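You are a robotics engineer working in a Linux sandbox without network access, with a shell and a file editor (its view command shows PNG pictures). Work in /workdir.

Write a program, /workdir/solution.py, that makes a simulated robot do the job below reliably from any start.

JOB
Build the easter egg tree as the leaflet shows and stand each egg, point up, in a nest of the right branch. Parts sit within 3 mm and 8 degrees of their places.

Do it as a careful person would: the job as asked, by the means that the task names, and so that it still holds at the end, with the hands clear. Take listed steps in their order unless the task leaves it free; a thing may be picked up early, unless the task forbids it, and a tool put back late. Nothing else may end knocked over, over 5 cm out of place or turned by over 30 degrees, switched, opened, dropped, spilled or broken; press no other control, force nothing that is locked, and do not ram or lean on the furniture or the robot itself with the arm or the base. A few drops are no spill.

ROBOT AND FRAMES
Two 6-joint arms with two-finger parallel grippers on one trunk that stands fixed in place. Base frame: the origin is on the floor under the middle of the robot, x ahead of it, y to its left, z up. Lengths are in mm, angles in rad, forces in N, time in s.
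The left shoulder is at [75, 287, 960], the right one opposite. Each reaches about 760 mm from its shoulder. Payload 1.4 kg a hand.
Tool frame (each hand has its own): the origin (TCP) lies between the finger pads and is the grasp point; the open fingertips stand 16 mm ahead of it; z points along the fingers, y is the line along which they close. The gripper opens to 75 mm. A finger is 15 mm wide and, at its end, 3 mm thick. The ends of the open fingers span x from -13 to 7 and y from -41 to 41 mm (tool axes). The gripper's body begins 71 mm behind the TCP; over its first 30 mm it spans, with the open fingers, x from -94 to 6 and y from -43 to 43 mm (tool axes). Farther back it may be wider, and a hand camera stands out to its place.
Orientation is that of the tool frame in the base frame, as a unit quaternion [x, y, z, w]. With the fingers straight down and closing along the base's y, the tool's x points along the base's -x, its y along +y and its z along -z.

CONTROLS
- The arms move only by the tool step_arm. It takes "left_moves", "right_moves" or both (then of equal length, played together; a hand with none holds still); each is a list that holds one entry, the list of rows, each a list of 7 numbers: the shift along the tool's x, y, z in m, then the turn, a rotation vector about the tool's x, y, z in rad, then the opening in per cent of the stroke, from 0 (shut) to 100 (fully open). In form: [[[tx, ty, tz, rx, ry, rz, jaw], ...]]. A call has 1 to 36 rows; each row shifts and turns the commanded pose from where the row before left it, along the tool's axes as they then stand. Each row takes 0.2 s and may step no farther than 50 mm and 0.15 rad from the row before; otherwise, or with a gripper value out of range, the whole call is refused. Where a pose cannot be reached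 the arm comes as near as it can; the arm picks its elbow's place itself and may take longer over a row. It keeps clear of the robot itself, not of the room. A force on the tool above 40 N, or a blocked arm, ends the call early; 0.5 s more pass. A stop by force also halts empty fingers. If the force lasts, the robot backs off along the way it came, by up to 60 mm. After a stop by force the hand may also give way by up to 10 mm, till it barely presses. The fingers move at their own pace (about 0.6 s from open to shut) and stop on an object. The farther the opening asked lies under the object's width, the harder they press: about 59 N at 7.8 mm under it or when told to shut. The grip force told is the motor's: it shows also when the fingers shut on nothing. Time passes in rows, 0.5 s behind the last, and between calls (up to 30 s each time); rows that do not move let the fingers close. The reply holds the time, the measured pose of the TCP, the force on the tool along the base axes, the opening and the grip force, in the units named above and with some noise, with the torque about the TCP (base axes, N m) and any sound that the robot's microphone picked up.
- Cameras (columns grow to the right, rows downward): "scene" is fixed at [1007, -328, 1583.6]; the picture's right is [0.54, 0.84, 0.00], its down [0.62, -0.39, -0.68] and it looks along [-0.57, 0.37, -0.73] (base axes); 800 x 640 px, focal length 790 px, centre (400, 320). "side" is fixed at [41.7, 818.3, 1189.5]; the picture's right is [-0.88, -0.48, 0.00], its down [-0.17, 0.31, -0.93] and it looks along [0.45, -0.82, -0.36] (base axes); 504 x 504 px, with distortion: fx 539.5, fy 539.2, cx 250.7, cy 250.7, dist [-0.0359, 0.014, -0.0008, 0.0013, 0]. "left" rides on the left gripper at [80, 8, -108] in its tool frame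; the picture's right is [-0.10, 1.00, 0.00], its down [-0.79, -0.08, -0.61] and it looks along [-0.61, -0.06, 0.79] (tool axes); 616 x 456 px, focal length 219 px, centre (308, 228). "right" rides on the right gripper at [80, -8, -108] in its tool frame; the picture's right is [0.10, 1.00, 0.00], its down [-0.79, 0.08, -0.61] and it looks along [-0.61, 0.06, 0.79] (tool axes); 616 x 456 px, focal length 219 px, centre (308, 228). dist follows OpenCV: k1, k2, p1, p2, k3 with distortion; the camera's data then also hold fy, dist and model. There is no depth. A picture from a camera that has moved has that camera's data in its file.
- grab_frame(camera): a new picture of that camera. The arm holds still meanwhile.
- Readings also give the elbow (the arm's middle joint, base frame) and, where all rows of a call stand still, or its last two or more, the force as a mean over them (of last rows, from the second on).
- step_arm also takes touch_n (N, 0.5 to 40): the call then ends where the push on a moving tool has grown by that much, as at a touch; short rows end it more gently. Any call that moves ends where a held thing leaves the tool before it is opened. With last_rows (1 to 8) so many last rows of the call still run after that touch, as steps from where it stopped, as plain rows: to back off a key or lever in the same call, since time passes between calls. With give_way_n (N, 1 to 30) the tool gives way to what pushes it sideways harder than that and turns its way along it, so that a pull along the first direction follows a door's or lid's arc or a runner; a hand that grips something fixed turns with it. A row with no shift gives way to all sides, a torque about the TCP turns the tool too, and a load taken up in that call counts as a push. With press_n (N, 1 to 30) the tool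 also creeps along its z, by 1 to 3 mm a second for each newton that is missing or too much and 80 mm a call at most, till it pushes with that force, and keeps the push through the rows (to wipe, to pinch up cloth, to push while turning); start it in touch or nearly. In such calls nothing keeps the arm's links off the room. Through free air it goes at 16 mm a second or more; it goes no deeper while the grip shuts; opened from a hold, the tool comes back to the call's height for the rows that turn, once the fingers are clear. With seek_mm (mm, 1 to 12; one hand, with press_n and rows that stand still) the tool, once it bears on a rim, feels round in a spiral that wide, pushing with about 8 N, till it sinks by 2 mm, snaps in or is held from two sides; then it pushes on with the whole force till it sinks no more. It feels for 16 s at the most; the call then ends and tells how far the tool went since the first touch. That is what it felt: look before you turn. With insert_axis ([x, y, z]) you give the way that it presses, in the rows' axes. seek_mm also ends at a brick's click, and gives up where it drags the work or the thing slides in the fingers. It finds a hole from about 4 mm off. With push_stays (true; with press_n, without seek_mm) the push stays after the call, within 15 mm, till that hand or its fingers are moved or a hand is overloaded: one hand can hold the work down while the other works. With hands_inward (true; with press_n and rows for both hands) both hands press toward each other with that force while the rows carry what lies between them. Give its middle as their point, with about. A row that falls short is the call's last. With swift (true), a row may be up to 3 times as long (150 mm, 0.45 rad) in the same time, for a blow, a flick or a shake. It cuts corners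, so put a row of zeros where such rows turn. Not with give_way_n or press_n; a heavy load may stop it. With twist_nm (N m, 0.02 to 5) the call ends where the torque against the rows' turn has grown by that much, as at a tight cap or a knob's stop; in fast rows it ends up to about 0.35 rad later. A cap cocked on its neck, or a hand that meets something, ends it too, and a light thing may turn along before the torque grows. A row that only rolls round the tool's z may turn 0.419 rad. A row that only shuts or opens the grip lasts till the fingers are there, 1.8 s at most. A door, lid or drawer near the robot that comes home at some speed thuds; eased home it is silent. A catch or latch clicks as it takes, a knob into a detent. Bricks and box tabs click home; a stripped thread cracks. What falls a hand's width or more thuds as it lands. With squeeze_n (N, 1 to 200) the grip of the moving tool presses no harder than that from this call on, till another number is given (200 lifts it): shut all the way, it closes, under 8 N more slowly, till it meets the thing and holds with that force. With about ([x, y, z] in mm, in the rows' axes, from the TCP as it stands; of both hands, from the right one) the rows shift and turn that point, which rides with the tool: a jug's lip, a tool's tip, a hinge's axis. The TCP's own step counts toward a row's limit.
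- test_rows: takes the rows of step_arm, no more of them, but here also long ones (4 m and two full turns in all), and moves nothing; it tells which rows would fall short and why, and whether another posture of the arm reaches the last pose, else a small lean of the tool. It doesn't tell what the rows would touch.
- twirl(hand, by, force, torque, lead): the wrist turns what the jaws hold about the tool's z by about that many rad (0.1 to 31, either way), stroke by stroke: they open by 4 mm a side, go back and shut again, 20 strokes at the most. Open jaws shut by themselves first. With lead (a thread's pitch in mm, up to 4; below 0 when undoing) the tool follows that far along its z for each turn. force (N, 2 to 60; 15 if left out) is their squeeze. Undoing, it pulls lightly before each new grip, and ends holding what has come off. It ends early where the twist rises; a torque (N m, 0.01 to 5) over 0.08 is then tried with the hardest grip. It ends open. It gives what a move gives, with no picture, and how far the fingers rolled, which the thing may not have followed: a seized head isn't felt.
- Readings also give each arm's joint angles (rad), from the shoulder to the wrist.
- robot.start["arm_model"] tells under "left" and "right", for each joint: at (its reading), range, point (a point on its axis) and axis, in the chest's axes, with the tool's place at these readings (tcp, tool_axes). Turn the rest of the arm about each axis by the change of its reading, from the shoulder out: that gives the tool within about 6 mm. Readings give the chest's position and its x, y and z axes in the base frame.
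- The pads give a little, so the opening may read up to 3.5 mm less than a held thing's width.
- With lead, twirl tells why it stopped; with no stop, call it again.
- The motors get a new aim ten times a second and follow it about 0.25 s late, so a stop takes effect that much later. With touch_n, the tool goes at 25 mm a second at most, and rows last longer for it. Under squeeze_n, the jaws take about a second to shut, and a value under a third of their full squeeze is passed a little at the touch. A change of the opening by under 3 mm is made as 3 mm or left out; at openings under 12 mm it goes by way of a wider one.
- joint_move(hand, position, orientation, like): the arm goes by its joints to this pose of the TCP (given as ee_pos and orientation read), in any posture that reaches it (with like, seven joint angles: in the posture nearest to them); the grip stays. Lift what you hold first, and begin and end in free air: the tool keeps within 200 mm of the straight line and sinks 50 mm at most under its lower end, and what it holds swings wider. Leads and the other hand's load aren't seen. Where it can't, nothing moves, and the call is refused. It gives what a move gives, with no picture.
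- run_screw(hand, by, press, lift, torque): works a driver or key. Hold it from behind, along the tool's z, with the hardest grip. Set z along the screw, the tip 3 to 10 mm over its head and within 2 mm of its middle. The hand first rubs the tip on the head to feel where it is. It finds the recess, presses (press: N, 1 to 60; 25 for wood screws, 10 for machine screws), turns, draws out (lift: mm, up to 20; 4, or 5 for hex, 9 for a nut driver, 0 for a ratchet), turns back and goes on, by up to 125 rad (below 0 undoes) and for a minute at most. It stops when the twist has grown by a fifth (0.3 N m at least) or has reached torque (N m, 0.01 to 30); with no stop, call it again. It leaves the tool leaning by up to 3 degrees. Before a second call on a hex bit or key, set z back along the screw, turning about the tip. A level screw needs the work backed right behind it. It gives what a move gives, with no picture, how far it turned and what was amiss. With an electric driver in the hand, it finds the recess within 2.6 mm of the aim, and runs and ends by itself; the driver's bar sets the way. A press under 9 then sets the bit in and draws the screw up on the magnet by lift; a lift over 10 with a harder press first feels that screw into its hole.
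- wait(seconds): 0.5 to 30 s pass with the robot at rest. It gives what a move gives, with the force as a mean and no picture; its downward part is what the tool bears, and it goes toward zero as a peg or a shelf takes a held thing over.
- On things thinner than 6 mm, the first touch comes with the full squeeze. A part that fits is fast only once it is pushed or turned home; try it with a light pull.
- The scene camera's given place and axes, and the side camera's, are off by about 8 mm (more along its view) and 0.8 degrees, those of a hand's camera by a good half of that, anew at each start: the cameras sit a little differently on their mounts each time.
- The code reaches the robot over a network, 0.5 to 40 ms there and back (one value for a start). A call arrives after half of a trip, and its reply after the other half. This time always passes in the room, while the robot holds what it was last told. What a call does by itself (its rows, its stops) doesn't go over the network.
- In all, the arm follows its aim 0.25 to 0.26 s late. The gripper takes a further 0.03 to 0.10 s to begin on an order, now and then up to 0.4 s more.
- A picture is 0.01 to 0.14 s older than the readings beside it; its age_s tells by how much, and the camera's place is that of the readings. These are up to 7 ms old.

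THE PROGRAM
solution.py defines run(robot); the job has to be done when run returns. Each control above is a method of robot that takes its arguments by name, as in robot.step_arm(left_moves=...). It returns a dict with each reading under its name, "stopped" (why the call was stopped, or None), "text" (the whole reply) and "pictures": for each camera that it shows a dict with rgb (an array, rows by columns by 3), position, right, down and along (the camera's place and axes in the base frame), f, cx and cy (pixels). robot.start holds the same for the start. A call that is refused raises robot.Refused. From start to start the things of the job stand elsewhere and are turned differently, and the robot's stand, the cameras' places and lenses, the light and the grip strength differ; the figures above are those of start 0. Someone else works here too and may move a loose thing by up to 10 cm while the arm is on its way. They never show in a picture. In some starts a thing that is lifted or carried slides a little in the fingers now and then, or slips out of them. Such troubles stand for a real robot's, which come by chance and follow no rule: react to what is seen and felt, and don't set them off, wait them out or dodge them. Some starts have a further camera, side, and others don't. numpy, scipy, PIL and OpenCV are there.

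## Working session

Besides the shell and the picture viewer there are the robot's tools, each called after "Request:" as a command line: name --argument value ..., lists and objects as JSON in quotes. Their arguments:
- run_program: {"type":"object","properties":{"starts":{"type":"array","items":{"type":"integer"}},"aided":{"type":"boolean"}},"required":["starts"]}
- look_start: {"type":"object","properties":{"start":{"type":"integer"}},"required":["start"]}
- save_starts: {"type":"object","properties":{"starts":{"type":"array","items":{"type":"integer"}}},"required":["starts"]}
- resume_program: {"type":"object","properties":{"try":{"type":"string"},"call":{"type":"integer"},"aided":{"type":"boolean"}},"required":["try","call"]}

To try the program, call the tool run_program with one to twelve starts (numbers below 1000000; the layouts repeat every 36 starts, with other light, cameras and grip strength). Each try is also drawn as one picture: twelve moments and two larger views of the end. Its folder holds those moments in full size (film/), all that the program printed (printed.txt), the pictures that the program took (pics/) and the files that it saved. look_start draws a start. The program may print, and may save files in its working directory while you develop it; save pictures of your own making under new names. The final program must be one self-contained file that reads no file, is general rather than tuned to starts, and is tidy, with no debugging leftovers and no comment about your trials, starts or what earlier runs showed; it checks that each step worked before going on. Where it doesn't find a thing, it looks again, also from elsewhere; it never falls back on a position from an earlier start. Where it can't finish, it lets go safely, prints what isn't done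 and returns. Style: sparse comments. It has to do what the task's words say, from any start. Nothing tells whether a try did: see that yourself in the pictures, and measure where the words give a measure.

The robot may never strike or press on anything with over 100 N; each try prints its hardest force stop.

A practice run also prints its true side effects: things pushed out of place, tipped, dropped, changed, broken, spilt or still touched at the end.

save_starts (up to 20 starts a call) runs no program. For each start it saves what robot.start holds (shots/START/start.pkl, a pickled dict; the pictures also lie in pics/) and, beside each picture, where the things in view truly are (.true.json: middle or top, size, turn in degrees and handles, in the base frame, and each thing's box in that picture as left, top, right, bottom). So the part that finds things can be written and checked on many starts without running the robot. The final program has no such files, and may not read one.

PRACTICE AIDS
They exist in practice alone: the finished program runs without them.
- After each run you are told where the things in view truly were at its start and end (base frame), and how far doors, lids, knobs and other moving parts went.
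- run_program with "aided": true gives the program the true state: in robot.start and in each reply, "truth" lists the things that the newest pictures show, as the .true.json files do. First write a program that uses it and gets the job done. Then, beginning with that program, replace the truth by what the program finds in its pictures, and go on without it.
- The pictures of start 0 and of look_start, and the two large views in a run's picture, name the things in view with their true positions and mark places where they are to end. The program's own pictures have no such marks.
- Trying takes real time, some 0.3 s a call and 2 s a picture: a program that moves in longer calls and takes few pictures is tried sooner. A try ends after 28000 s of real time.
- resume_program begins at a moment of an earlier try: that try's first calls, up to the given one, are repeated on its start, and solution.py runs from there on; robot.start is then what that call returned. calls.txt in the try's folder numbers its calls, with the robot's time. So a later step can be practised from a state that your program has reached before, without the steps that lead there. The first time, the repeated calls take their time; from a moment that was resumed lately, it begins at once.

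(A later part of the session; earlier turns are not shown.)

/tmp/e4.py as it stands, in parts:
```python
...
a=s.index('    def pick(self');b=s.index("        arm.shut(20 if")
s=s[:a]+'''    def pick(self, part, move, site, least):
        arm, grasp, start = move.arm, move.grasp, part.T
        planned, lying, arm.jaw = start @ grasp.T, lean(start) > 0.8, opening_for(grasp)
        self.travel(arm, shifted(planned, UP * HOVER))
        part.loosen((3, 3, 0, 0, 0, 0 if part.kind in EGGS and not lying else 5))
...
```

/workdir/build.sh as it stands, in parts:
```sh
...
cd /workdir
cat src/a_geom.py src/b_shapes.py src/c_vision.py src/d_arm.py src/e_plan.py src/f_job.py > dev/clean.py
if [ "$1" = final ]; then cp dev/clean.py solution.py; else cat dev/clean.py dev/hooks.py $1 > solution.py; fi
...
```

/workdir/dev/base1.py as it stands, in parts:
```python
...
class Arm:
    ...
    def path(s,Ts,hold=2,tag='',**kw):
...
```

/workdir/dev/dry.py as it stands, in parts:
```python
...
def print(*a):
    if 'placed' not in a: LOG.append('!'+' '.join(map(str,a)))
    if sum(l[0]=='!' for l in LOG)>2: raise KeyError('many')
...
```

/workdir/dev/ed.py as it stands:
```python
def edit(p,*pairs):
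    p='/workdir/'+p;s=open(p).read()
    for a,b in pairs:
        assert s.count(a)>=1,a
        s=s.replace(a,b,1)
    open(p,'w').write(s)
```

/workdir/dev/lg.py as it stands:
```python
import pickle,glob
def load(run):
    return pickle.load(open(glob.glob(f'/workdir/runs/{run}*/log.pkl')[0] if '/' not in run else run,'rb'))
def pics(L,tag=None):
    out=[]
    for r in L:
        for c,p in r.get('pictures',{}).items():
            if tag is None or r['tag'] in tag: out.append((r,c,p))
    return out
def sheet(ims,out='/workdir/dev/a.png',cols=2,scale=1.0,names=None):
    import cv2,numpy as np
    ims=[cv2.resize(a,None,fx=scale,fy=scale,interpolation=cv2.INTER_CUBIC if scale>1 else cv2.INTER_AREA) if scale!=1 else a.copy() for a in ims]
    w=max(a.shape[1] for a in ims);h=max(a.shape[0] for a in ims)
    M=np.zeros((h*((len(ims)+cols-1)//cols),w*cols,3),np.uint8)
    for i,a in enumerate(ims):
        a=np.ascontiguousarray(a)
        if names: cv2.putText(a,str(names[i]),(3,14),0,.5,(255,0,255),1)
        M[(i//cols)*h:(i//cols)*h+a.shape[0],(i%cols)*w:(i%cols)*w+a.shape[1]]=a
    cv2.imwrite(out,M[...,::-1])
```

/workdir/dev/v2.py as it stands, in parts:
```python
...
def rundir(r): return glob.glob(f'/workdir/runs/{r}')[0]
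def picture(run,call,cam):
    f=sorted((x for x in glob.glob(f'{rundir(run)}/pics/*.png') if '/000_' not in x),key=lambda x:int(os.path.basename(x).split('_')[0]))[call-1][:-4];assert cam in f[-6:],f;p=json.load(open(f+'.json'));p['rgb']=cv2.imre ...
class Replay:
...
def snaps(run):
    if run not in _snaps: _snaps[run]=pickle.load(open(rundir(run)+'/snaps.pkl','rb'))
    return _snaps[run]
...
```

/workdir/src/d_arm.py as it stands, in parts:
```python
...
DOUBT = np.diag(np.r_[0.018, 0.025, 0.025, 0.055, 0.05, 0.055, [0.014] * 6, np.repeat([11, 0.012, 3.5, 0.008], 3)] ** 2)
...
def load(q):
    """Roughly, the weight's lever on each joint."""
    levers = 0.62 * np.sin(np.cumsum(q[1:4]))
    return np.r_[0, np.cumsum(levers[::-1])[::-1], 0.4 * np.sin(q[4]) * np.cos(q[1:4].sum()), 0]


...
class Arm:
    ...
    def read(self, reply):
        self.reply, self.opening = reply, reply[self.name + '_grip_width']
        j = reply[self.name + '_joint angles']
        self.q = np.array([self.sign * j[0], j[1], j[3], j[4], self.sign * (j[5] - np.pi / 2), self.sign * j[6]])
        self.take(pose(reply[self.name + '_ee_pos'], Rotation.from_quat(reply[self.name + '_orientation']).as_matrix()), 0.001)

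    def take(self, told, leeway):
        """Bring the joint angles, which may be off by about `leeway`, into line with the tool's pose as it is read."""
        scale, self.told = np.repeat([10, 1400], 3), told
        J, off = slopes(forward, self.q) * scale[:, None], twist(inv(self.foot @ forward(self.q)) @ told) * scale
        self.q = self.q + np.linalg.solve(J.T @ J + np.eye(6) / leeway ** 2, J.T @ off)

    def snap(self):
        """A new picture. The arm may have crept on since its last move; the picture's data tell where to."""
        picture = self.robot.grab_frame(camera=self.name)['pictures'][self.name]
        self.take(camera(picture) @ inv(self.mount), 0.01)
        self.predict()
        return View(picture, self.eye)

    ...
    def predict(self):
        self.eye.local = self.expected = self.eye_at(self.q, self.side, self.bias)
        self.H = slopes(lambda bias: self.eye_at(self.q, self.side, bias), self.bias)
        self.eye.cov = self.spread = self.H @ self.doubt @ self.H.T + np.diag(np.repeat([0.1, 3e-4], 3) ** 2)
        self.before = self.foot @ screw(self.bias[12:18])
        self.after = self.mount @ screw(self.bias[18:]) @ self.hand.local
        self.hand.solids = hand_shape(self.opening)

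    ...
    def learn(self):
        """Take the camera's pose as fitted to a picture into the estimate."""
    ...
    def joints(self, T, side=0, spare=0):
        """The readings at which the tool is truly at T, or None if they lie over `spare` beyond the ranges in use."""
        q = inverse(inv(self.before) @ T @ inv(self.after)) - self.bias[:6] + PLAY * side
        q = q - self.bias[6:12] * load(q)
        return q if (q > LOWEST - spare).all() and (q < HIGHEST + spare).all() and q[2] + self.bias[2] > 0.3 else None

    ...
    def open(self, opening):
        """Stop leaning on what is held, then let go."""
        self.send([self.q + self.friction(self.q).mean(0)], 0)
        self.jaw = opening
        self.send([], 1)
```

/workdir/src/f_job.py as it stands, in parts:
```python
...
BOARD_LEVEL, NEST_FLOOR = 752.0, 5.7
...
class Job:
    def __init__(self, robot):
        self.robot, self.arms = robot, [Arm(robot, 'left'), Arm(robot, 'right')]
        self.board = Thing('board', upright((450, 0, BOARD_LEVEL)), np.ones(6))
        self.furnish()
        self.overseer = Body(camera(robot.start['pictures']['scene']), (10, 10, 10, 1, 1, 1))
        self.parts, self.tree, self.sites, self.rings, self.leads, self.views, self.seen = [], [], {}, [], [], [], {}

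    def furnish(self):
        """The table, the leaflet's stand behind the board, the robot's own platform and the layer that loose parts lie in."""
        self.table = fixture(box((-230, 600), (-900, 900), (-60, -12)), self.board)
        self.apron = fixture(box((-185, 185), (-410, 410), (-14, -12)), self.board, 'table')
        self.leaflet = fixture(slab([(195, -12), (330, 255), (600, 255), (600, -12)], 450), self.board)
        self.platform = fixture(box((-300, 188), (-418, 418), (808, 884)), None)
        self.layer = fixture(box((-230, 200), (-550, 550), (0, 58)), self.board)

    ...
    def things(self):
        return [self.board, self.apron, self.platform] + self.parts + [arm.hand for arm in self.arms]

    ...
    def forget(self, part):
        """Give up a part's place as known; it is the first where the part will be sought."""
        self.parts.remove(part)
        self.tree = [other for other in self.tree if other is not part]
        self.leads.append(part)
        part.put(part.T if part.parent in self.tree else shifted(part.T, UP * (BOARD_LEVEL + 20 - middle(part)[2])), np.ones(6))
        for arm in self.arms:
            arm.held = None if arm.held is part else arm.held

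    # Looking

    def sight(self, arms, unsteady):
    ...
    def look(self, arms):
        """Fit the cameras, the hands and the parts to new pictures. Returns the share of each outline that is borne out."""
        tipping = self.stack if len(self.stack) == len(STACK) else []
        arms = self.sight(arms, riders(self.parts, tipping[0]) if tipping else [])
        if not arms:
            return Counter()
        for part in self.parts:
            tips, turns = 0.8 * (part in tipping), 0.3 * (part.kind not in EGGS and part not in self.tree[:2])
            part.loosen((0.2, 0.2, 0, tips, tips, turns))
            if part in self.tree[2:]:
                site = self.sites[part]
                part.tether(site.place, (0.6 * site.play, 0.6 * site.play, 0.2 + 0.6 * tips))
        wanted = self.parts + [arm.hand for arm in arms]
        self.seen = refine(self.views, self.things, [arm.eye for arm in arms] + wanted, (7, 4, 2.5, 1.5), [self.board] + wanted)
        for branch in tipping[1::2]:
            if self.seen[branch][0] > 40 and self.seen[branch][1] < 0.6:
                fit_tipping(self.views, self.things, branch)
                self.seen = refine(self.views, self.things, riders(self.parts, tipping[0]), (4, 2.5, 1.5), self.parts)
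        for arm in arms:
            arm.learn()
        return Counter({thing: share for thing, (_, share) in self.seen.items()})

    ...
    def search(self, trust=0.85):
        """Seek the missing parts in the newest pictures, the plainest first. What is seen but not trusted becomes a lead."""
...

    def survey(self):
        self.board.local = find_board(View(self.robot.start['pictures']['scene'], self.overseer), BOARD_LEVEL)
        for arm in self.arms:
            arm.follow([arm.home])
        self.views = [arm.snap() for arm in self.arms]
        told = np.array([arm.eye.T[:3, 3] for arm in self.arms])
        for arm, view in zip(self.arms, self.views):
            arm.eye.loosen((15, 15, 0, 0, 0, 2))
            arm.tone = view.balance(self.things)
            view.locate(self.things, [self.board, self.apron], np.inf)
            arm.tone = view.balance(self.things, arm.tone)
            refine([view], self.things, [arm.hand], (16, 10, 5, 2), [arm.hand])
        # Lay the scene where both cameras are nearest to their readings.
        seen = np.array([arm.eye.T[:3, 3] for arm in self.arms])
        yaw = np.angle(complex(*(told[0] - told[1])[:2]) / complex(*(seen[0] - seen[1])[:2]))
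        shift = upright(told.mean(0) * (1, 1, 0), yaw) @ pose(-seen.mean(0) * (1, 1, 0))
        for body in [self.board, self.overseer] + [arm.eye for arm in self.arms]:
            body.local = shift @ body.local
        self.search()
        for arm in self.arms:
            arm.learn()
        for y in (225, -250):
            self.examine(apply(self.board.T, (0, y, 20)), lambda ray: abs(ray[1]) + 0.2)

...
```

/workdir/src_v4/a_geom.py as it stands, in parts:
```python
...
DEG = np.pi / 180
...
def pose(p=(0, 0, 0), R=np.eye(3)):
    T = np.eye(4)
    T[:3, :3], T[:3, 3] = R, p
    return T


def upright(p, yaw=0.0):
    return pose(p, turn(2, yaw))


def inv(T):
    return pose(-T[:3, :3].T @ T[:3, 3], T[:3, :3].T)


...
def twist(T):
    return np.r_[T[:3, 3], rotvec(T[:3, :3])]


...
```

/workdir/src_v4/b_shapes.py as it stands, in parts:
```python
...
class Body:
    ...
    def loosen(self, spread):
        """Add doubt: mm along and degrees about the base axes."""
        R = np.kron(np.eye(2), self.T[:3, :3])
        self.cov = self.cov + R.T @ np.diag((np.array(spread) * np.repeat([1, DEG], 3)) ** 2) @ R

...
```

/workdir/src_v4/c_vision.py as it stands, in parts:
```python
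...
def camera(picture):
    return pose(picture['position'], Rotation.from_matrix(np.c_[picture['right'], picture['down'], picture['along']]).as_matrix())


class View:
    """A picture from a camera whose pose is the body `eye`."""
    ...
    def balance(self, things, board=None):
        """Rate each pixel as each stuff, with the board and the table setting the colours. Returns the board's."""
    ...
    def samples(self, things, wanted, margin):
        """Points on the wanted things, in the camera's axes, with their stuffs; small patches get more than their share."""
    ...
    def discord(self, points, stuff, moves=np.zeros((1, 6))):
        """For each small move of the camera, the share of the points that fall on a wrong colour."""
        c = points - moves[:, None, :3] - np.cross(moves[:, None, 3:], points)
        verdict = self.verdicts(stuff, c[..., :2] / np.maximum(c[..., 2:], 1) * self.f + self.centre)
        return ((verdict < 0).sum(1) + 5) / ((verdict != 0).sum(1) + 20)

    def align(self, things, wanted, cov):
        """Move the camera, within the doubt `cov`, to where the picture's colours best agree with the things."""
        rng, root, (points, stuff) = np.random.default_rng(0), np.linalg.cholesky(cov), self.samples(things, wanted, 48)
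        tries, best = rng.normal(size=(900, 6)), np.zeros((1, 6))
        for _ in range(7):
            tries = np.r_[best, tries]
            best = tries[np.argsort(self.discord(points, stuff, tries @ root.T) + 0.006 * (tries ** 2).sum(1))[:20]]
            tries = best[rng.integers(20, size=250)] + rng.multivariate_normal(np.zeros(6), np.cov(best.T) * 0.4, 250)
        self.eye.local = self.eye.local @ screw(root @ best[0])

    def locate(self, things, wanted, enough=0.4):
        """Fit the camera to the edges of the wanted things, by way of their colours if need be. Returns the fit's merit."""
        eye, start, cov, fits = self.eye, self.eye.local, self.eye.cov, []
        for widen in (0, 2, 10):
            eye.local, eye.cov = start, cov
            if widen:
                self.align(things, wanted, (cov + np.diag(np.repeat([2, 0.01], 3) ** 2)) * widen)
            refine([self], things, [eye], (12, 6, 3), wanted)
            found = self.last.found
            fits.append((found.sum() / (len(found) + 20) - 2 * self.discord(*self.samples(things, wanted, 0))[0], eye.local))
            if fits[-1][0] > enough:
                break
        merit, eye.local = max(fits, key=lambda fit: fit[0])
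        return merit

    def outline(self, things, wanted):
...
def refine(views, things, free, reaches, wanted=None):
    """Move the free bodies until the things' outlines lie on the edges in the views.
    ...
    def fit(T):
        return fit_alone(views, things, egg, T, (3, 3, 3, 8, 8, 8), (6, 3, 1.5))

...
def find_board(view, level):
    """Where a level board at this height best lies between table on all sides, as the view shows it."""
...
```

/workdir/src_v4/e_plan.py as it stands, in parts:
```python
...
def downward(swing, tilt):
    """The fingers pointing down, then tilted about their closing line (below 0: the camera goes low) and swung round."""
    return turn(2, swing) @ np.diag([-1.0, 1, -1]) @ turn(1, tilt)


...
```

View /workdir/dev/a.png

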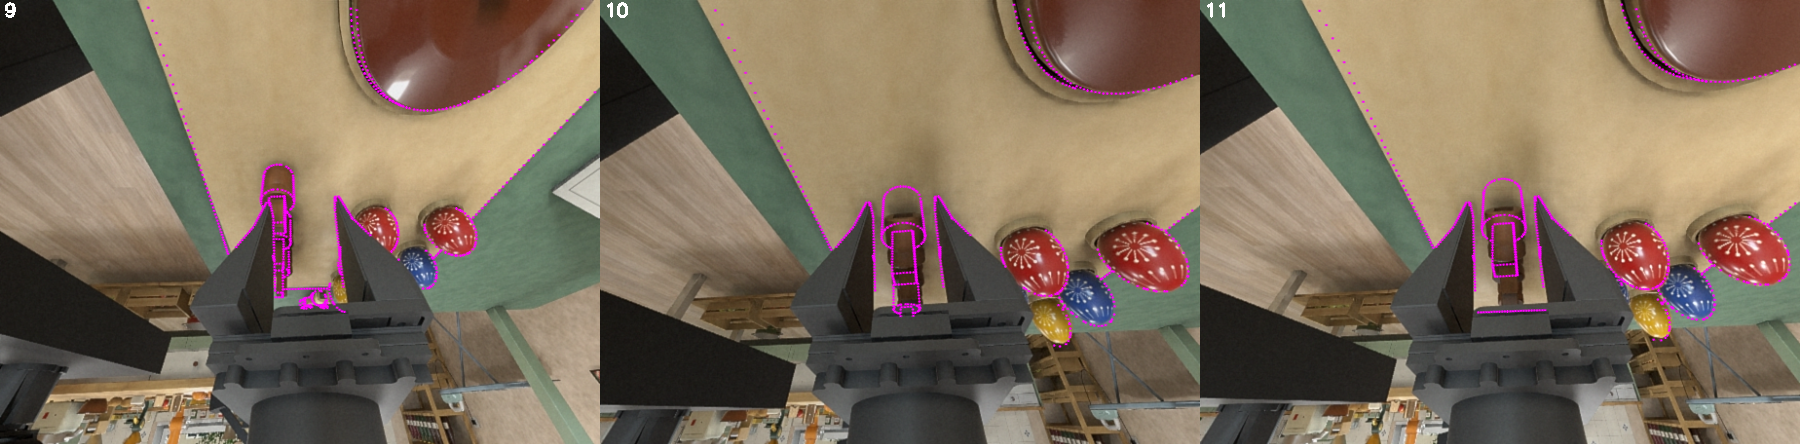

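```bash
cd /workdir; export OMP_NUM_THREADS=1; cat > /tmp/e2.py <<'EOF'
import sys; sys.path.insert(0,'/workdir/dev')
from ed import edit
edit('src/f_job.py',
("""        for arm in self.arms:
            arm.learn()
        for y in""","""        for arm in self.arms:
            arm.learn()
        for body in [self.board] + self.parts[:]:
            body.loosen((1.5, 1.5, 0, 0, 0, 0) * np.array(body.parent is None))
        for y in"""),
("""        wanted = self.parts + [arm.hand for arm in arms]
        self.seen = refine(self.views, self.things, [arm.eye for arm in arms] + wanted, (7, 4, 2.5, 1.5), [self.board] + wanted)
""","""        self.board.loosen((0.3, 0.3, 0, 0, 0, 0.03))
        wanted = [self.board] + self.parts + [arm.hand for arm in arms]
        self.seen = refine(self.views, self.things, [arm.eye for arm in arms] + wanted, (7, 4, 2.5, 1.5), wanted)
"""),
("""upright((450, 0, BOARD_LEVEL)), np.ones(6))
        self.furnish()""","""upright((450, 0, BOARD_LEVEL)), (0.1, 0.1, 0.01, 0.001, 0.001, 0.01))
        self.furnish()"""))
EOF
python3 /tmp/e2.py; (python3 dev/z1.py '013_start8[3679]' 2>&1 | tail -4) &  python3 dev/z1.py '013_start7[69]'; python3 dev/z1.py '013_start92'; wait
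```

```text
76 S n13 off(-2.6,0.2) rms1.3 max3.9 | #1 n13 off(-1.2,-0.4) rms0.7 max1.7 | #6 n14 off(0.1,-0.4) rms0.8 max2.0 chi 7 3 1 3 2 1
79 S n12 off(-1.2,0.0) rms0.5 max1.0 | #1 n13 off(-0.6,0.4) rms1.5 max4.6 | #11 n14 off(-0.0,0.6) rms0.6 max1.0 chi 7 6 2 5 2 6 4 1 3 2 6
92 S n11 off(-3.0,-0.9) rms1.2 max1.7 | #1 n13 off(-1.0,-0.7) rms1.6 max3.4 | #7 n14 off(-0.9,-0.5) rms1.1 max1.8 chi 5 5 1 5 2 1 2
83 S n13 off(-1.1,0.2) rms0.6 max1.5 | #1 n14 off(-0.0,0.4) rms1.3 max3.8 | #6 n14 off(0.1,0.3) rms0.9 max2.5 chi 5 7 1 2 0 5
86 S n12 off(-2.5,0.4) rms1.0 max2.1 | #1 n14 off(-0.8,0.5) rms1.2 max2.8 | #7 n14 off(-0.1,0.5) rms1.1 max2.7 chi 5 2 1 1 4 3 0
87 S n13 off(-0.3,-0.2) rms0.5 max0.9 | #1 n14 off(-0.1,-0.2) rms0.7 max1.5 | #5 n14 off(0.1,-0.1) rms0.8 max2.1 chi 13 8 5 1 1
89 none 0 [555.9  41.7 752. ] | #1 n4 off(2.4,1.6) rms2.9 max3.8 | #5 n10 off(-0.4,1.1) rms3.0 max4.6 chi 51 83 118 18 4
```

```bash
cd /workdir; head -12 runs/013_start89/log.txt | cut -c1-260; python3 - <<'EOF'
import cv2,numpy as np,glob
f=sorted(x for x in glob.glob('/workdir/runs/013_start89/pics/*.png') if '/000_' not in x)[:2]
cv2.imwrite('/workdir/dev/a.png',np.hstack([cv2.imread(n) for n in f]))
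EOF
```

```text
[4 6s]   spin trunk piece by -2.3 hd -2.4
[4 6s]   spin trunk piece by -0.2 hd -0.6
[4 6s]   spin trunk piece by 2.0 hd 21.2
[4 6s] search 23.4s missing [] ye [  17.9 -324.9    0.1] lean 0.0 hd -6.8; be [  16.8 -249.6   -0.1] lean 0.0 hd -4.6; mb [ 18.3 224.5   0. ] lean 0.1 hd 90.0; lb [ 98.8 225.5   0. ] lean 0.1 hd 90.0; sb [-61.8 224.5  -0.1] lean 0.0 hd 89.9; tp [ -81.8 -248.8 
[5 36s] watch 0.6s left True eye-target [-43.  162.5  72.3]
[6 36s] look#0 l 3.2mm 0.7deg m0.71  0.5s
[6 36s] search 0.0s missing [] 
[7 41s] watch 0.6s right True eye-target [ -43.8 -165.3  123.2]
[8 41s] look#1 r 3.0mm 1.0deg m0.66  0.5s
[8 41s] search 0.0s missing [] 
[8 41s] board [520.8  63.6 752. ] lean 0.0 hd 1.2 hands [array([0.9, 1.3, 0.6]), array([-2. , -0.6,  2. ])]
[8 41s] plan 0.7s trunk piece [408.3  -0.6 752. ] lean 0.0 hd 22.1 cost 1.3 left to peg [537.9  63.5 778. ] tilt -20 rough 0
```

View /workdir/dev/a.png

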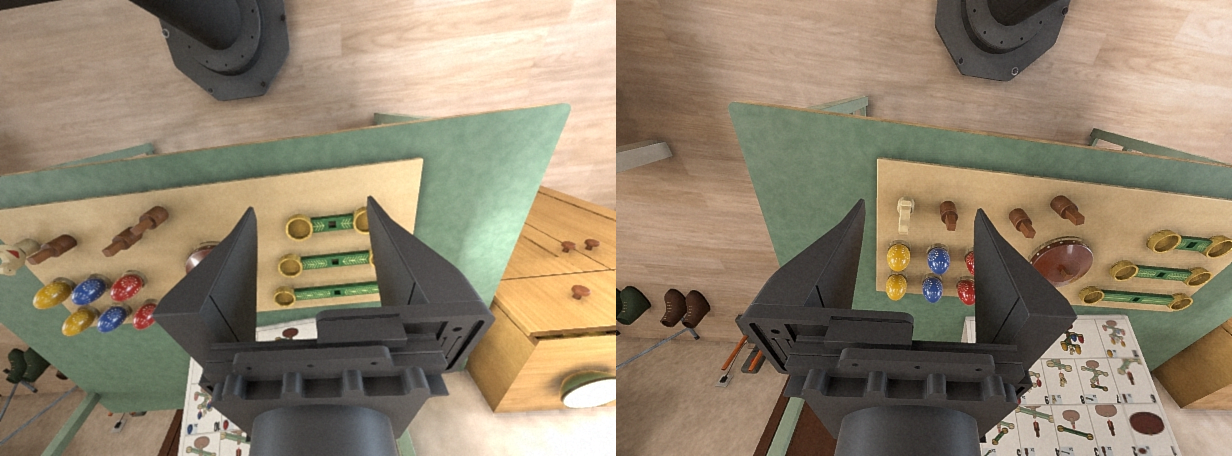

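```bash
cd /workdir; export OMP_NUM_THREADS=1; ls -d runs/0*/pics | wc -l; cat > dev/z2.py <<'EOF'
# robustness of the first camera fit
exec(open('/workdir/dev/v2.py').read())
def pic0(run,cam):
    f=f'{rundir(run)}/pics/000_{cam}';p=json.load(open(f+'.json'));p['rgb']=cv2.imread(f+'.png')[...,::-1].copy();return p
rng=np.random.default_rng(1)
for r in sorted(glob.glob('/workdir/runs/%s'%sys.argv[1])):
    run=r.split('/')[-1];SN=snaps(run)
    rb=Replay(run,0);st=dict(SN[0]['before']['arms'][0]['reply']);st['pictures']={c:pic0(run,c) for c in ('left','right','scene')};rb.start=st
    job=Job(rb);job.board.local=find_board(View(st['pictures']['scene'],job.overseer),BOARD_LEVEL);out=[];t0=time.time()
    for a,d in zip(job.arms,SN[0]['before']['arms']):
        a.mount=d['mount'];a.hand.local=inv(a.mount);a.q=a.joints(pose((340,-250*a.sign,970),downward(0,5*DEG)));a.side=d['side']
        a.take(camera(picture(run,1+(a.name=='right'),a.name))@inv(a.mount),1);a.predict()
    for a in job.arms:
        v=a.snap();res=[]
        for k in range(int(sys.argv[2])):
            a.bias=np.sqrt(np.diag(DOUBT))*rng.normal(size=24)*0.6*(k>0);a.predict();a.tone=None
            m=job.anchor(a,v) if hasattr(job,'anchor') else None
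            if m is None:
                a.eye.loosen((15,15,0,0,0,2));a.tone=v.balance(job.things);m=v.locate(job.things,[job.board,job.apron],np.inf)
            res.append((m,a.eye.T))
        a.bias*=0;a.predict()
        b=max(res,key=lambda x:x[0]);out.append(' '.join('%.2f%s'%(m,'' if np.linalg.norm((T-b[1])[:3,3])<8 else '(%.0f)'%np.linalg.norm((T-b[1])[:3,3])) for m,T in res))
    print(run[-2:],' | '.join(out),'%.1fs'%((time.time()-t0)/2/int(sys.argv[2])),flush=True)
EOF
python3 dev/z2.py '013_start7*' 6 & python3 dev/z2.py '013_start[89]*' 6 > /tmp/o2; wait; cat /tmp/o2
```

```text
12
72 0.46 0.45 0.45 0.47 0.46 0.45 | 0.47 0.47 0.47 0.47 0.47 0.47 0.4s
73 0.37 0.38 0.38 0.24(13) 0.25(24) 0.38 | 0.41 0.44 0.43 0.43 0.40 0.41 0.4s
74 0.48 0.31(39) 0.34 0.48 0.48 0.48 | 0.52 0.52 0.52 0.52 0.51 0.53 0.5s
76 0.43 0.36(20) 0.16(61) 0.41 0.38 0.20(14) | 0.46 0.44 0.33(24) 0.44 0.33(51) 0.44 0.4s
79 0.49 0.48 0.47 0.31(87) 0.47 0.48 | 0.49(12) 0.46(24) 0.51 0.49(16) 0.51 0.49(14) 0.5s
81 0.53 0.26(78) 0.37(46) 0.52 0.53 0.25(78) | 0.44(11) 0.44(10) 0.44(22) 0.44(13) 0.47 0.47 0.4s
83 0.45 0.45 0.44 0.45 0.44 0.45 | 0.45(9) 0.45(12) 0.45(16) 0.45(14) 0.46 0.45(12) 0.4s
86 0.41 0.40 0.34(12) 0.23(67) 0.37 0.29(54) | 0.49 0.41(26) 0.49 0.50 0.49 0.50 0.3s
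87 0.46 0.46 0.46 0.46 0.46 0.46 | 0.47 0.48 0.47(16) 0.31(18) 0.48 0.48 0.6s
89 0.39(27) 0.33 0.40(21) 0.41 0.40(24) 0.38(27) | 0.42 0.41 0.42 0.41 0.40 0.30(18) 0.3s
92 0.44 0.44 0.36(18) 0.45 0.45 0.30(39) | 0.42(10) 0.42(10) 0.41(10) 0.24(77) 0.41 0.42 0.3s
99 0.49 0.50 0.49 0.49 0.50 0.50 | 0.41 0.39(15) 0.40(25) 0.41(11) 0.37(29) 0.40(10) 0.4s
```

```bash
cd /workdir; export OMP_NUM_THREADS=1; cat > /tmp/e3.py <<'EOF'
import sys; sys.path.insert(0,'/workdir/dev')
from ed import edit
edit('src/c_vision.py',
("""    def align(self, things, wanted, cov):
        \"\"\"Move the camera, within the doubt `cov`, to where the picture's colours best agree with the things.\"\"\"
        rng, root, (points, stuff) = np.random.default_rng(0), np.linalg.cholesky(cov), self.samples(things, wanted, 48)
""","""    def align(self, things, wanted, cov, rng):
        \"\"\"Move the camera, within the doubt `cov`, to where the picture's colours best agree with the things.\"\"\"
        root, (points, stuff) = np.linalg.cholesky(cov), self.samples(things, wanted, 48)
"""),
("""    def locate(self, things, wanted, enough=0.4):
        \"\"\"Fit the camera to the edges of the wanted things, by way of their colours if need be. Returns the fit's merit.\"\"\"
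        eye, start, cov, fits = self.eye, self.eye.local, self.eye.cov, []
        for widen in (0, 2, 10):
            eye.local, eye.cov = start, cov
            if widen:
                self.align(things, wanted, (cov + np.diag(np.repeat([2, 0.01], 3) ** 2)) * widen)
            refine([self], things, [eye], (12, 6, 3), wanted)
            found = self.last.found
            fits.append((found.sum() / (len(found) + 20) - 2 * self.discord(*self.samples(things, wanted, 0))[0], eye.local))
            if fits[-1][0] > enough:
                break
        merit, eye.local = max(fits, key=lambda fit: fit[0])
        return merit
""","""    def locate(self, things, wanted, enough=0.45, widenings=(0, 2, 10, 4, 40)):
        \"\"\"Fit the camera to the edges of the wanted things, by way of their colours if need be. Returns the fit's merit.\"\"\"
        eye, start, cov, rng = self.eye, self.eye.local, self.eye.cov, np.random.default_rng(0)
        best, wide = (-np.inf, start), cov + np.diag(np.repeat([2, 0.01], 3) ** 2)
        for i, widening in enumerate(widenings):
            eye.local, eye.cov = best[1] if i % 2 else start, wide * widening if widening else cov
            if widening:
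                self.align(things, wanted, eye.cov, rng)
            refine([self], things, [eye], (12, 6, 3), wanted)
            found, off = self.last.found, twist(inv(start) @ eye.local)
            merit = found.sum() / (len(found) + 20) - 2 * self.discord(*self.samples(things, wanted, 0))[0]
            best = max(best, (merit - 0.02 * np.sqrt(off @ np.linalg.solve(wide, off)), eye.local), key=lambda fit: fit[0])
            if best[0] > enough:
                break
        merit, eye.local = best
        return merit
"""))
edit('src/f_job.py',("[self.board, self.apron], np.inf)","[self.board, self.apron], np.inf, (0, 1, 2, 0.3) * 4)"))
edit('dev/z2.py',("[job.board,job.apron],np.inf)","[job.board,job.apron],np.inf,(0,1,2,.3)*4)"))
EOF
python3 /tmp/e3.py; python3 dev/z2.py '013_start7*' 6 & python3 dev/z2.py '013_start[89]*' 6 > /tmp/o2; wait; cat /tmp/o2
```

```text
72 0.42 0.42 0.41 0.41 0.42 0.40 | 0.45 0.44 0.44 0.44 0.43 0.45 1.8s
73 0.36 0.36 0.36 0.37 0.30(23) 0.35 | 0.42 0.41 0.39 0.42 0.40 0.41 2.0s
74 0.47 0.46 0.45 0.45 0.46 0.45 | 0.49 0.49 0.49 0.48 0.49 0.48 2.2s
76 0.40 0.39 0.38 0.39 0.40 0.39 | 0.47 0.43 0.35(31) 0.44 0.44 0.46 2.0s
79 0.42 0.41 0.41 0.43 0.43 0.41 | 0.44 0.44 0.44 0.45 0.44 0.45 2.1s
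81 0.48 0.19(82) 0.48 0.49 0.47 0.21(77) | 0.47 0.45(11) 0.42(21) 0.45(12) 0.44(10) 0.46 1.9s
83 0.44 0.42 0.43 0.43 0.43 0.42 | 0.43(12) 0.41(12) 0.40(11) 0.43(17) 0.43 0.43(12) 2.0s
86 0.39 0.38 0.37 0.22(65) 0.37 0.25(55) | 0.49 0.47 0.48 0.47 0.48 0.47 1.9s
87 0.44 0.43 0.44 0.42 0.44 0.43 | 0.46 0.45 0.44 0.45 0.46 0.46 2.4s
89 0.44 0.30(60) 0.37(62) 0.37(59) 0.44 0.42 | 0.42 0.41 0.40 0.41 0.40 0.42 1.9s
92 0.45 0.44 0.43 0.42 0.43 0.41 | 0.41 0.42 0.38(18) 0.37(10) 0.39 0.41(8) 1.9s
99 0.46 0.44 0.44 0.46 0.43 0.44 | 0.35 0.35 0.35 0.36 0.34 0.35 2.2s
```

```bash
cd /workdir; export OMP_NUM_THREADS=1; sed -e 's/^            res.append((m,a.eye.T))/            res.append((m,a.eye.T));v.raw=picture(run,1+(a.name=="right"),a.name)["rgb"];IM.append((m,overlay(v,job.things,size=600),np.repeat(cv2.resize(np.uint8(127+127*v.verdict[1]),(600,444))[...,None],3,2)))/' -e 's/^rng=/IM=[];rng=/' dev/z2.py > dev/z3.py; cat >> dev/z3.py <<'EOF'
IM.sort(key=lambda x:x[0]);cv2.imwrite('/workdir/dev/a.png',np.vstack([np.hstack([x[k] for x in IM[:3]]) for k in (1,2)])[...,::-1])
EOF
python3 dev/z3.py '013_start8[169]' 6
```

```text
81 0.48 0.19(82) 0.48 0.49 0.47 0.21(77) | 0.47 0.45(11) 0.42(21) 0.45(12) 0.44(10) 0.46 1.8s
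86 0.39 0.38 0.38 0.38 0.40 0.21(58) | 0.49 0.47 0.45 0.47 0.48 0.47 1.8s
89 0.44 0.33(63) 0.31(37) 0.37(68) 0.44 0.37(74) | 0.42 0.41 0.41 0.40 0.43 0.40 1.9s
```

View /workdir/dev/a.png

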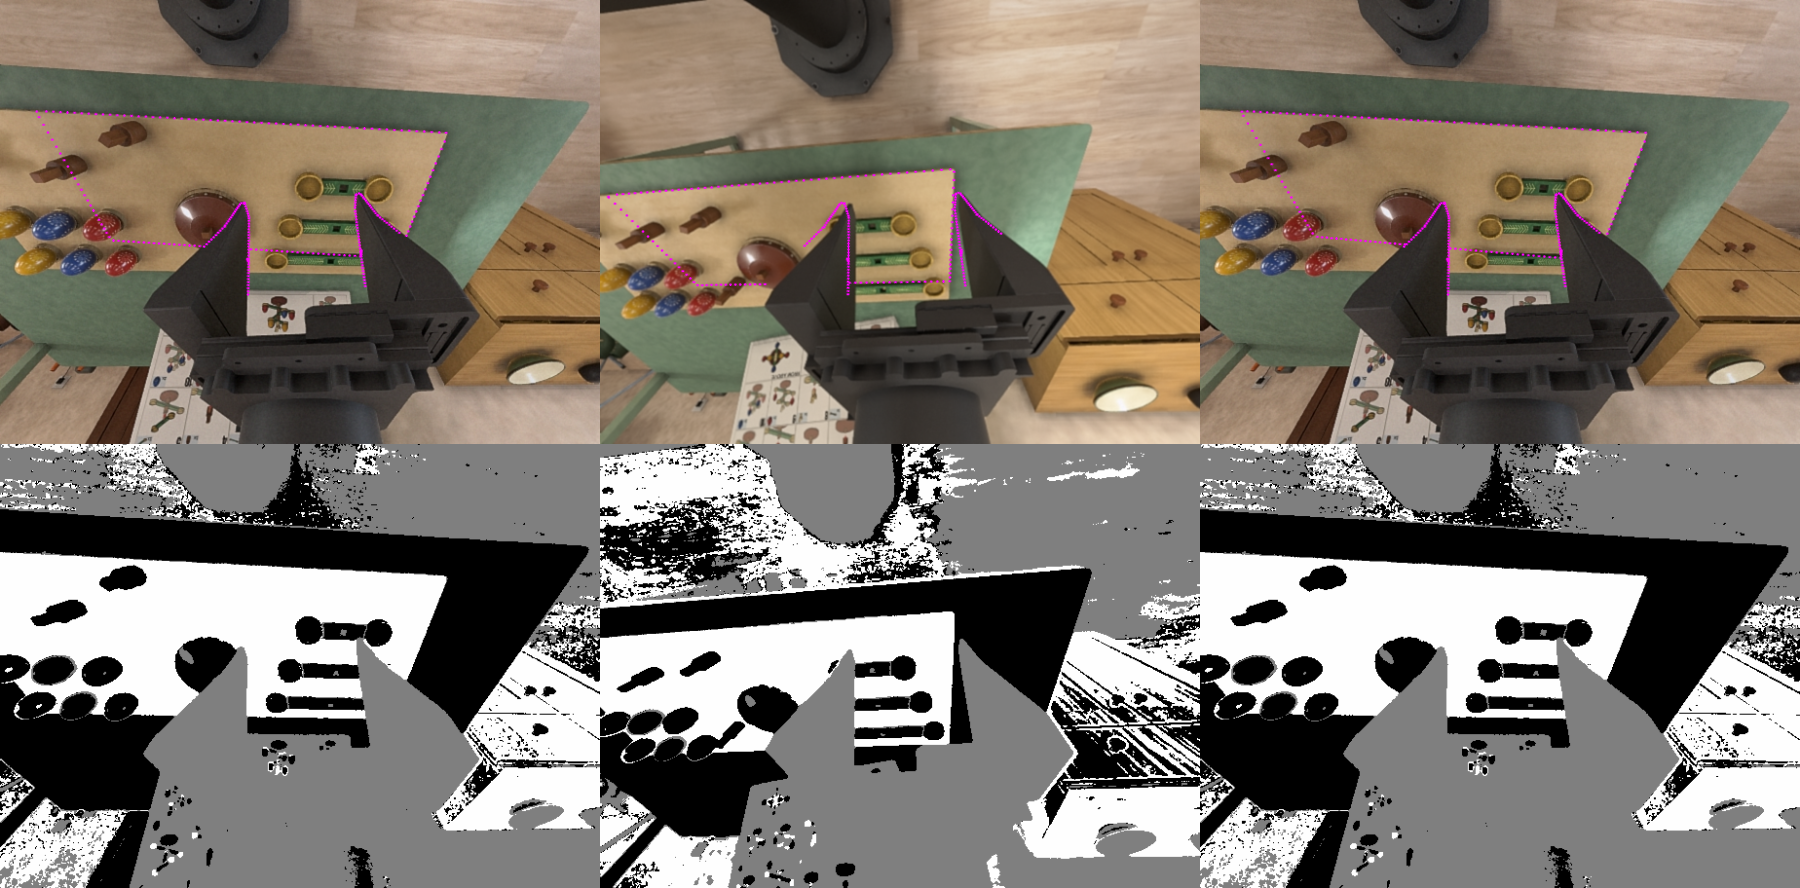

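```bash
cd /workdir; export OMP_NUM_THREADS=1; cat > /tmp/e4.py <<'EOF'
import sys; sys.path.insert(0,'/workdir/dev')
from ed import edit
edit('src/f_job.py',
("""    def survey(self):
""","""    def anchor(self, arm, view):
        \"\"\"Fit a camera, and its hand, while only the board is known: pixels of neither board nor table do not count.\"\"\"
        arm.eye.loosen((15, 15, 0, 0, 0, 2))
        arm.tone = view.balance(self.things)
        view.verdict *= view.odds.argmax(0) < 2
        merit = view.locate(self.things, [self.board, self.apron], np.inf, (0, 1, 2, 0.3) * 4)
        arm.tone = view.balance(self.things, arm.tone)
        refine([view], self.things, [arm.hand], (16, 10, 5, 2), [arm.hand])
        return merit

    def survey(self):
"""),
("""            arm.eye.loosen((15, 15, 0, 0, 0, 2))
            arm.tone = view.balance(self.things)
            view.locate(self.things, [self.board, self.apron], np.inf, (0, 1, 2, 0.3) * 4)
            arm.tone = view.balance(self.things, arm.tone)
            refine([view], self.things, [arm.hand], (16, 10, 5, 2), [arm.hand])
""","""            self.anchor(arm, view)
"""))
EOF
python3 /tmp/e4.py; python3 dev/z2.py '013_start7*' 8 & python3 dev/z2.py '013_start[89]*' 8 > /tmp/o2; wait; cat /tmp/o2
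```

```text
72 0.71 0.72 0.72 0.71 0.72 0.70 0.71 0.72 | 0.73 0.73 0.73 0.74 0.73 0.75 0.75 0.74 2.2s
73 0.72 0.71 0.73 0.71 0.71 0.73 0.71 0.72 | 0.71 0.71 0.70 0.72 0.72 0.70 0.71 0.71 2.2s
74 0.74 0.72 0.75 0.74 0.74 0.72 0.74 0.72 | 0.77 0.77 0.77(9) 0.75 0.77 0.76 0.77 0.77 2.4s
76 0.70 0.70 0.72 0.70 0.71 0.72 0.69 0.73 | 0.70 0.72 0.69 0.71 0.70 0.70 0.68 0.71 1.8s
79 0.72 0.72 0.71 0.71 0.71 0.71 0.71 0.72 | 0.72 0.71 0.72 0.70 0.71 0.71 0.73 0.71 2.2s
81 0.72 0.71 0.73 0.73 0.71 0.71 0.73 0.72 | 0.75 0.75 0.73 0.75 0.74 0.76 0.73 0.74 2.1s
83 0.73 0.75 0.75 0.74 0.73 0.74 0.73 0.75 | 0.72 0.72(8) 0.72(17) 0.73 0.72 0.74 0.72 0.72(8) 2.2s
86 0.76 0.76 0.77 0.75 0.76 0.75 0.76 0.75 | 0.75 0.75 0.74 0.74 0.74 0.75 0.76 0.75 1.8s
87 0.74 0.75 0.76 0.74 0.75 0.77 0.76 0.75 | 0.75 0.74 0.74 0.75 0.74 0.75 0.74 0.74 2.0s
89 0.68 0.65 0.66 0.67 0.67 0.66 0.66 0.67 | 0.76 0.74 0.75 0.74 0.75 0.75 0.75 0.74 2.1s
92 0.64 0.63 0.61 0.62 0.62 0.62 0.61 0.64 | 0.75 0.74 0.75 0.72(13) 0.74 0.73 0.74 0.74 2.0s
99 0.74 0.73 0.74 0.75 0.74 0.74 0.73 0.72 | 0.65(16) 0.67(14) 0.67 0.67(15) 0.67 0.68 0.68(15) 0.67(16) 2.4s
```

```bash
cd /workdir; export OMP_NUM_THREADS=1; cat dev/x2.py | head -30; python3 dev/x2.py 013 2>&1 | cut -c1-260 | head -50
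```

```text
# trunk yaw: estimate minus truth, by stage
exec(open('/workdir/dev/u1.py').read().split("if __name__")[0])
import re,glob
for r in sorted(glob.glob('/workdir/runs/%s_*'%sys.argv[1])):
    run=r.split('/')[-1];SN,TR=load(run);out={};
    for k,sn in enumerate(SN[:90]):
        if 'after' not in sn or 'before' not in sn: continue
        st=sn['before'];W=worlds(st);B=st['bodies'];tr=(TR.get(st['pic']+1) or [])+(TR.get(st['pic']+2) or [] if len(sn['arms'])==2 else [])
        h=next((x['held'] for x in st['arms'] if x['held'] is not None),None)
        n=len([i for i in st['tree'] if B[i][0]=='trunk piece'])
        if h is not None and B[h][0]=='trunk piece':
            t=true_of(tr,'trunk piece',bbc('trunk piece',W[h]))
            if t and lean(W[h])<.5: out.setdefault(n,[]).append('%.0f'%(wrap(heading(W[h])-t['yaw']*DEG,np.pi/2)/DEG))
        elif n and h is not None and len(st['tree'])==2*n+1:
            i=st['tree'][-1];t=true_of(tr,'trunk piece',bbc('trunk piece',W[i]))
            if t: out.setdefault(n-1,[]).append('s%.0f/%.0f'%(wrap(heading(W[i])-t['yaw']*DEG,np.pi/2)/DEG,wrap(t['yaw']*DEG,np.pi/2)/DEG))
    print(run[-2:],' | '.join(' '.join([x for x in v if x[0]!='s'][:7]+[x for x in v if x[0]=='s'][:4]) for v in out.values()))
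72 -0 -0 -1 -1 -1 -1 s-1/1 s-1/1 s-1/1 s-1/1 | -1 -1 -1 -1 -1 -2 s-1/2 s-1/2 s-2/2 s-2/2 | 0 1 2 2 2 2 1 s1/-1 s1/-1 s1/-1 s0/-1
73 -3 -3 -2 -2 -3 -3 -2 s-2/3 s-2/3 s-2/3 s-2/3 | -2 -2 -2 -3 -3 -3 s-1/3 s-1/3 s-1/3 s-1/3 | -1 -0 1 2 2 2 2 s2/-1 s2/-1 s2/-1 s2/-1
74 -4 -5 -0 -0 -0 1 1 s1/-1 s1/-1 s1/-1 s2/-1 | -2 -2 -3 -4 -3 -3 s-2/3 s-2/3 s-2/3 s-2/3 | -2 -3 -3 -4 -4 -4 -4 s-2/3 s-2/3 s-2/3 s-2/3
76 -3 -3 -2 -2 -2 -2 -2 s-2/0 s-2/0 s-2/0 s-1/0 | -1 -2 -1 -1 -1 -1 -2 s-3/0 s-3/0 s-3/0 s-3/0 | -0 1 0 -0 -0 -0
79 3 4 4 4 3 3 4 s-0/0 s-0/0 s0/0 s0/0 | -1 -1 -5 -6 -6 -7 -2 s-0/2 s-0/2 s-0/2 s-0/2
81 4 2 2 1 0 0 0 s-1/0 s-1/0 s-1/0 s-0/0 | -2 -2 2 2 2 2 -3 s-3/1 s-3/1 s-2/1 s-2/1 | 0 0 -1 0 -1 -1 -0 s-1/1 s-1/1 s-1/1 s-0/1
83 1 -5 -3 -3 -0 0 1 s7/1 s7/1 s7/1 s7/1
86 -0 0 1 0 2 3 4 s-1/0 s-1/0 s-1/0 s-1/0
87 5 2 1 0 0 0 0 s2/2 s2/2 s2/2 s2/2 | 4 3 -0 -1 -1 -1 -1 s1/3 s1/3 s1/3 s1/3 | 0 1 3 3 3 3 3 s3/-1 s3/-1 s3/-1 s4/-1
89 1 2 1 2 2 2 2 s3/-1 s3/-1 s3/-1 s4/-1 | 3 3 3 3 3 3 3 s2/-3 s2/-3 s3/-3 s3/-3 | 1 -2 1 1 1 1 s1/0 s0/0 s1/0 s1/0
92 2 2 2 2 2 2 s2/-2 s2/-2 s2/-2 s2/-2 | 2 2 2 2 2 2 s2/-2 s2/-2 s2/-2 s1/-2 | -1 1 1 0 -0 s1/0 s1/0 s1/0 s2/0
99 -1 -2 -0 -1 -0 -1 0
```

```bash
cd /workdir; python3 - <<'EOF'
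import re,glob,collections
D=collections.defaultdict(list);H=collections.defaultdict(list)
for r in sorted(glob.glob('runs/013_*')):
    kind=None;last=[]
    for l in open(r+'/log.txt'):
        m=re.search(r'plan [\d.]+s (\w+)( \w+)? ',l)
        if m: kind=(m[1][0]+m[2][1]) if m[2] else m[1][:2];last=[]
        if 'look#' in l:
            s=[(int(a),int(b)) for k,a,b in re.findall(r'(\w\w):(\d+)/(\d+)',l) if k==kind]
            if 'held' in l:
                if s: H[kind].append(max(s)[1])
            else: last.append(max(s) if s else None)
        if ' grip ' in l and any(last): D[kind].append((r[-2:],[x and '%d/%d'%x for x in last]))
import numpy as np
for k,v in D.items(): print(k,v)
for k,v in H.items(): print(k,len(v),np.percentile(v,[1,5,10,25,50]))
EOF
```

```text
bi [('72', [None, '203/58', '206/55', '209/53', None]), ('81', [None, '124/57']), ('87', [None, '306/59'])]
tp [('76', [None, '190/58']), ('76', [None, '149/60']), ('79', ['48/29', '182/53', '183/45']), ('79', ['46/52', '30/47', '24/46']), ('79', ['25/40', '25/44'])]
lb [('83', ['190/54', '166/49', '176/47']), ('83', [None, '271/53', None, None, '268/57']), ('83', [None, None, '310/45', '349/60', '322/58']), ('83', [None, None, '343/53', '351/59', '344/58'])]
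re [('87', [None, '35/57', '37/38', None])]
be [('92', ['54/56', None, '16/44', None])]
tp 367 [46.  55.3 62.  71.  76. ]
lb 159 [28.64 42.   51.8  66.   78.  ]
mb 58 [78.57 79.   81.7  83.25 86.5 ]
sb 45 [60.88 64.4  70.   79.   81.  ]
bi 54 [59.  60.3 63.3 66.  70.5]
re 60 [59.19 77.95 80.   85.75 89.  ]
be 94 [42.46 60.3  69.6  79.   88.  ]
ye 46 [66.25 71.25 72.   80.25 85.5 ]
```

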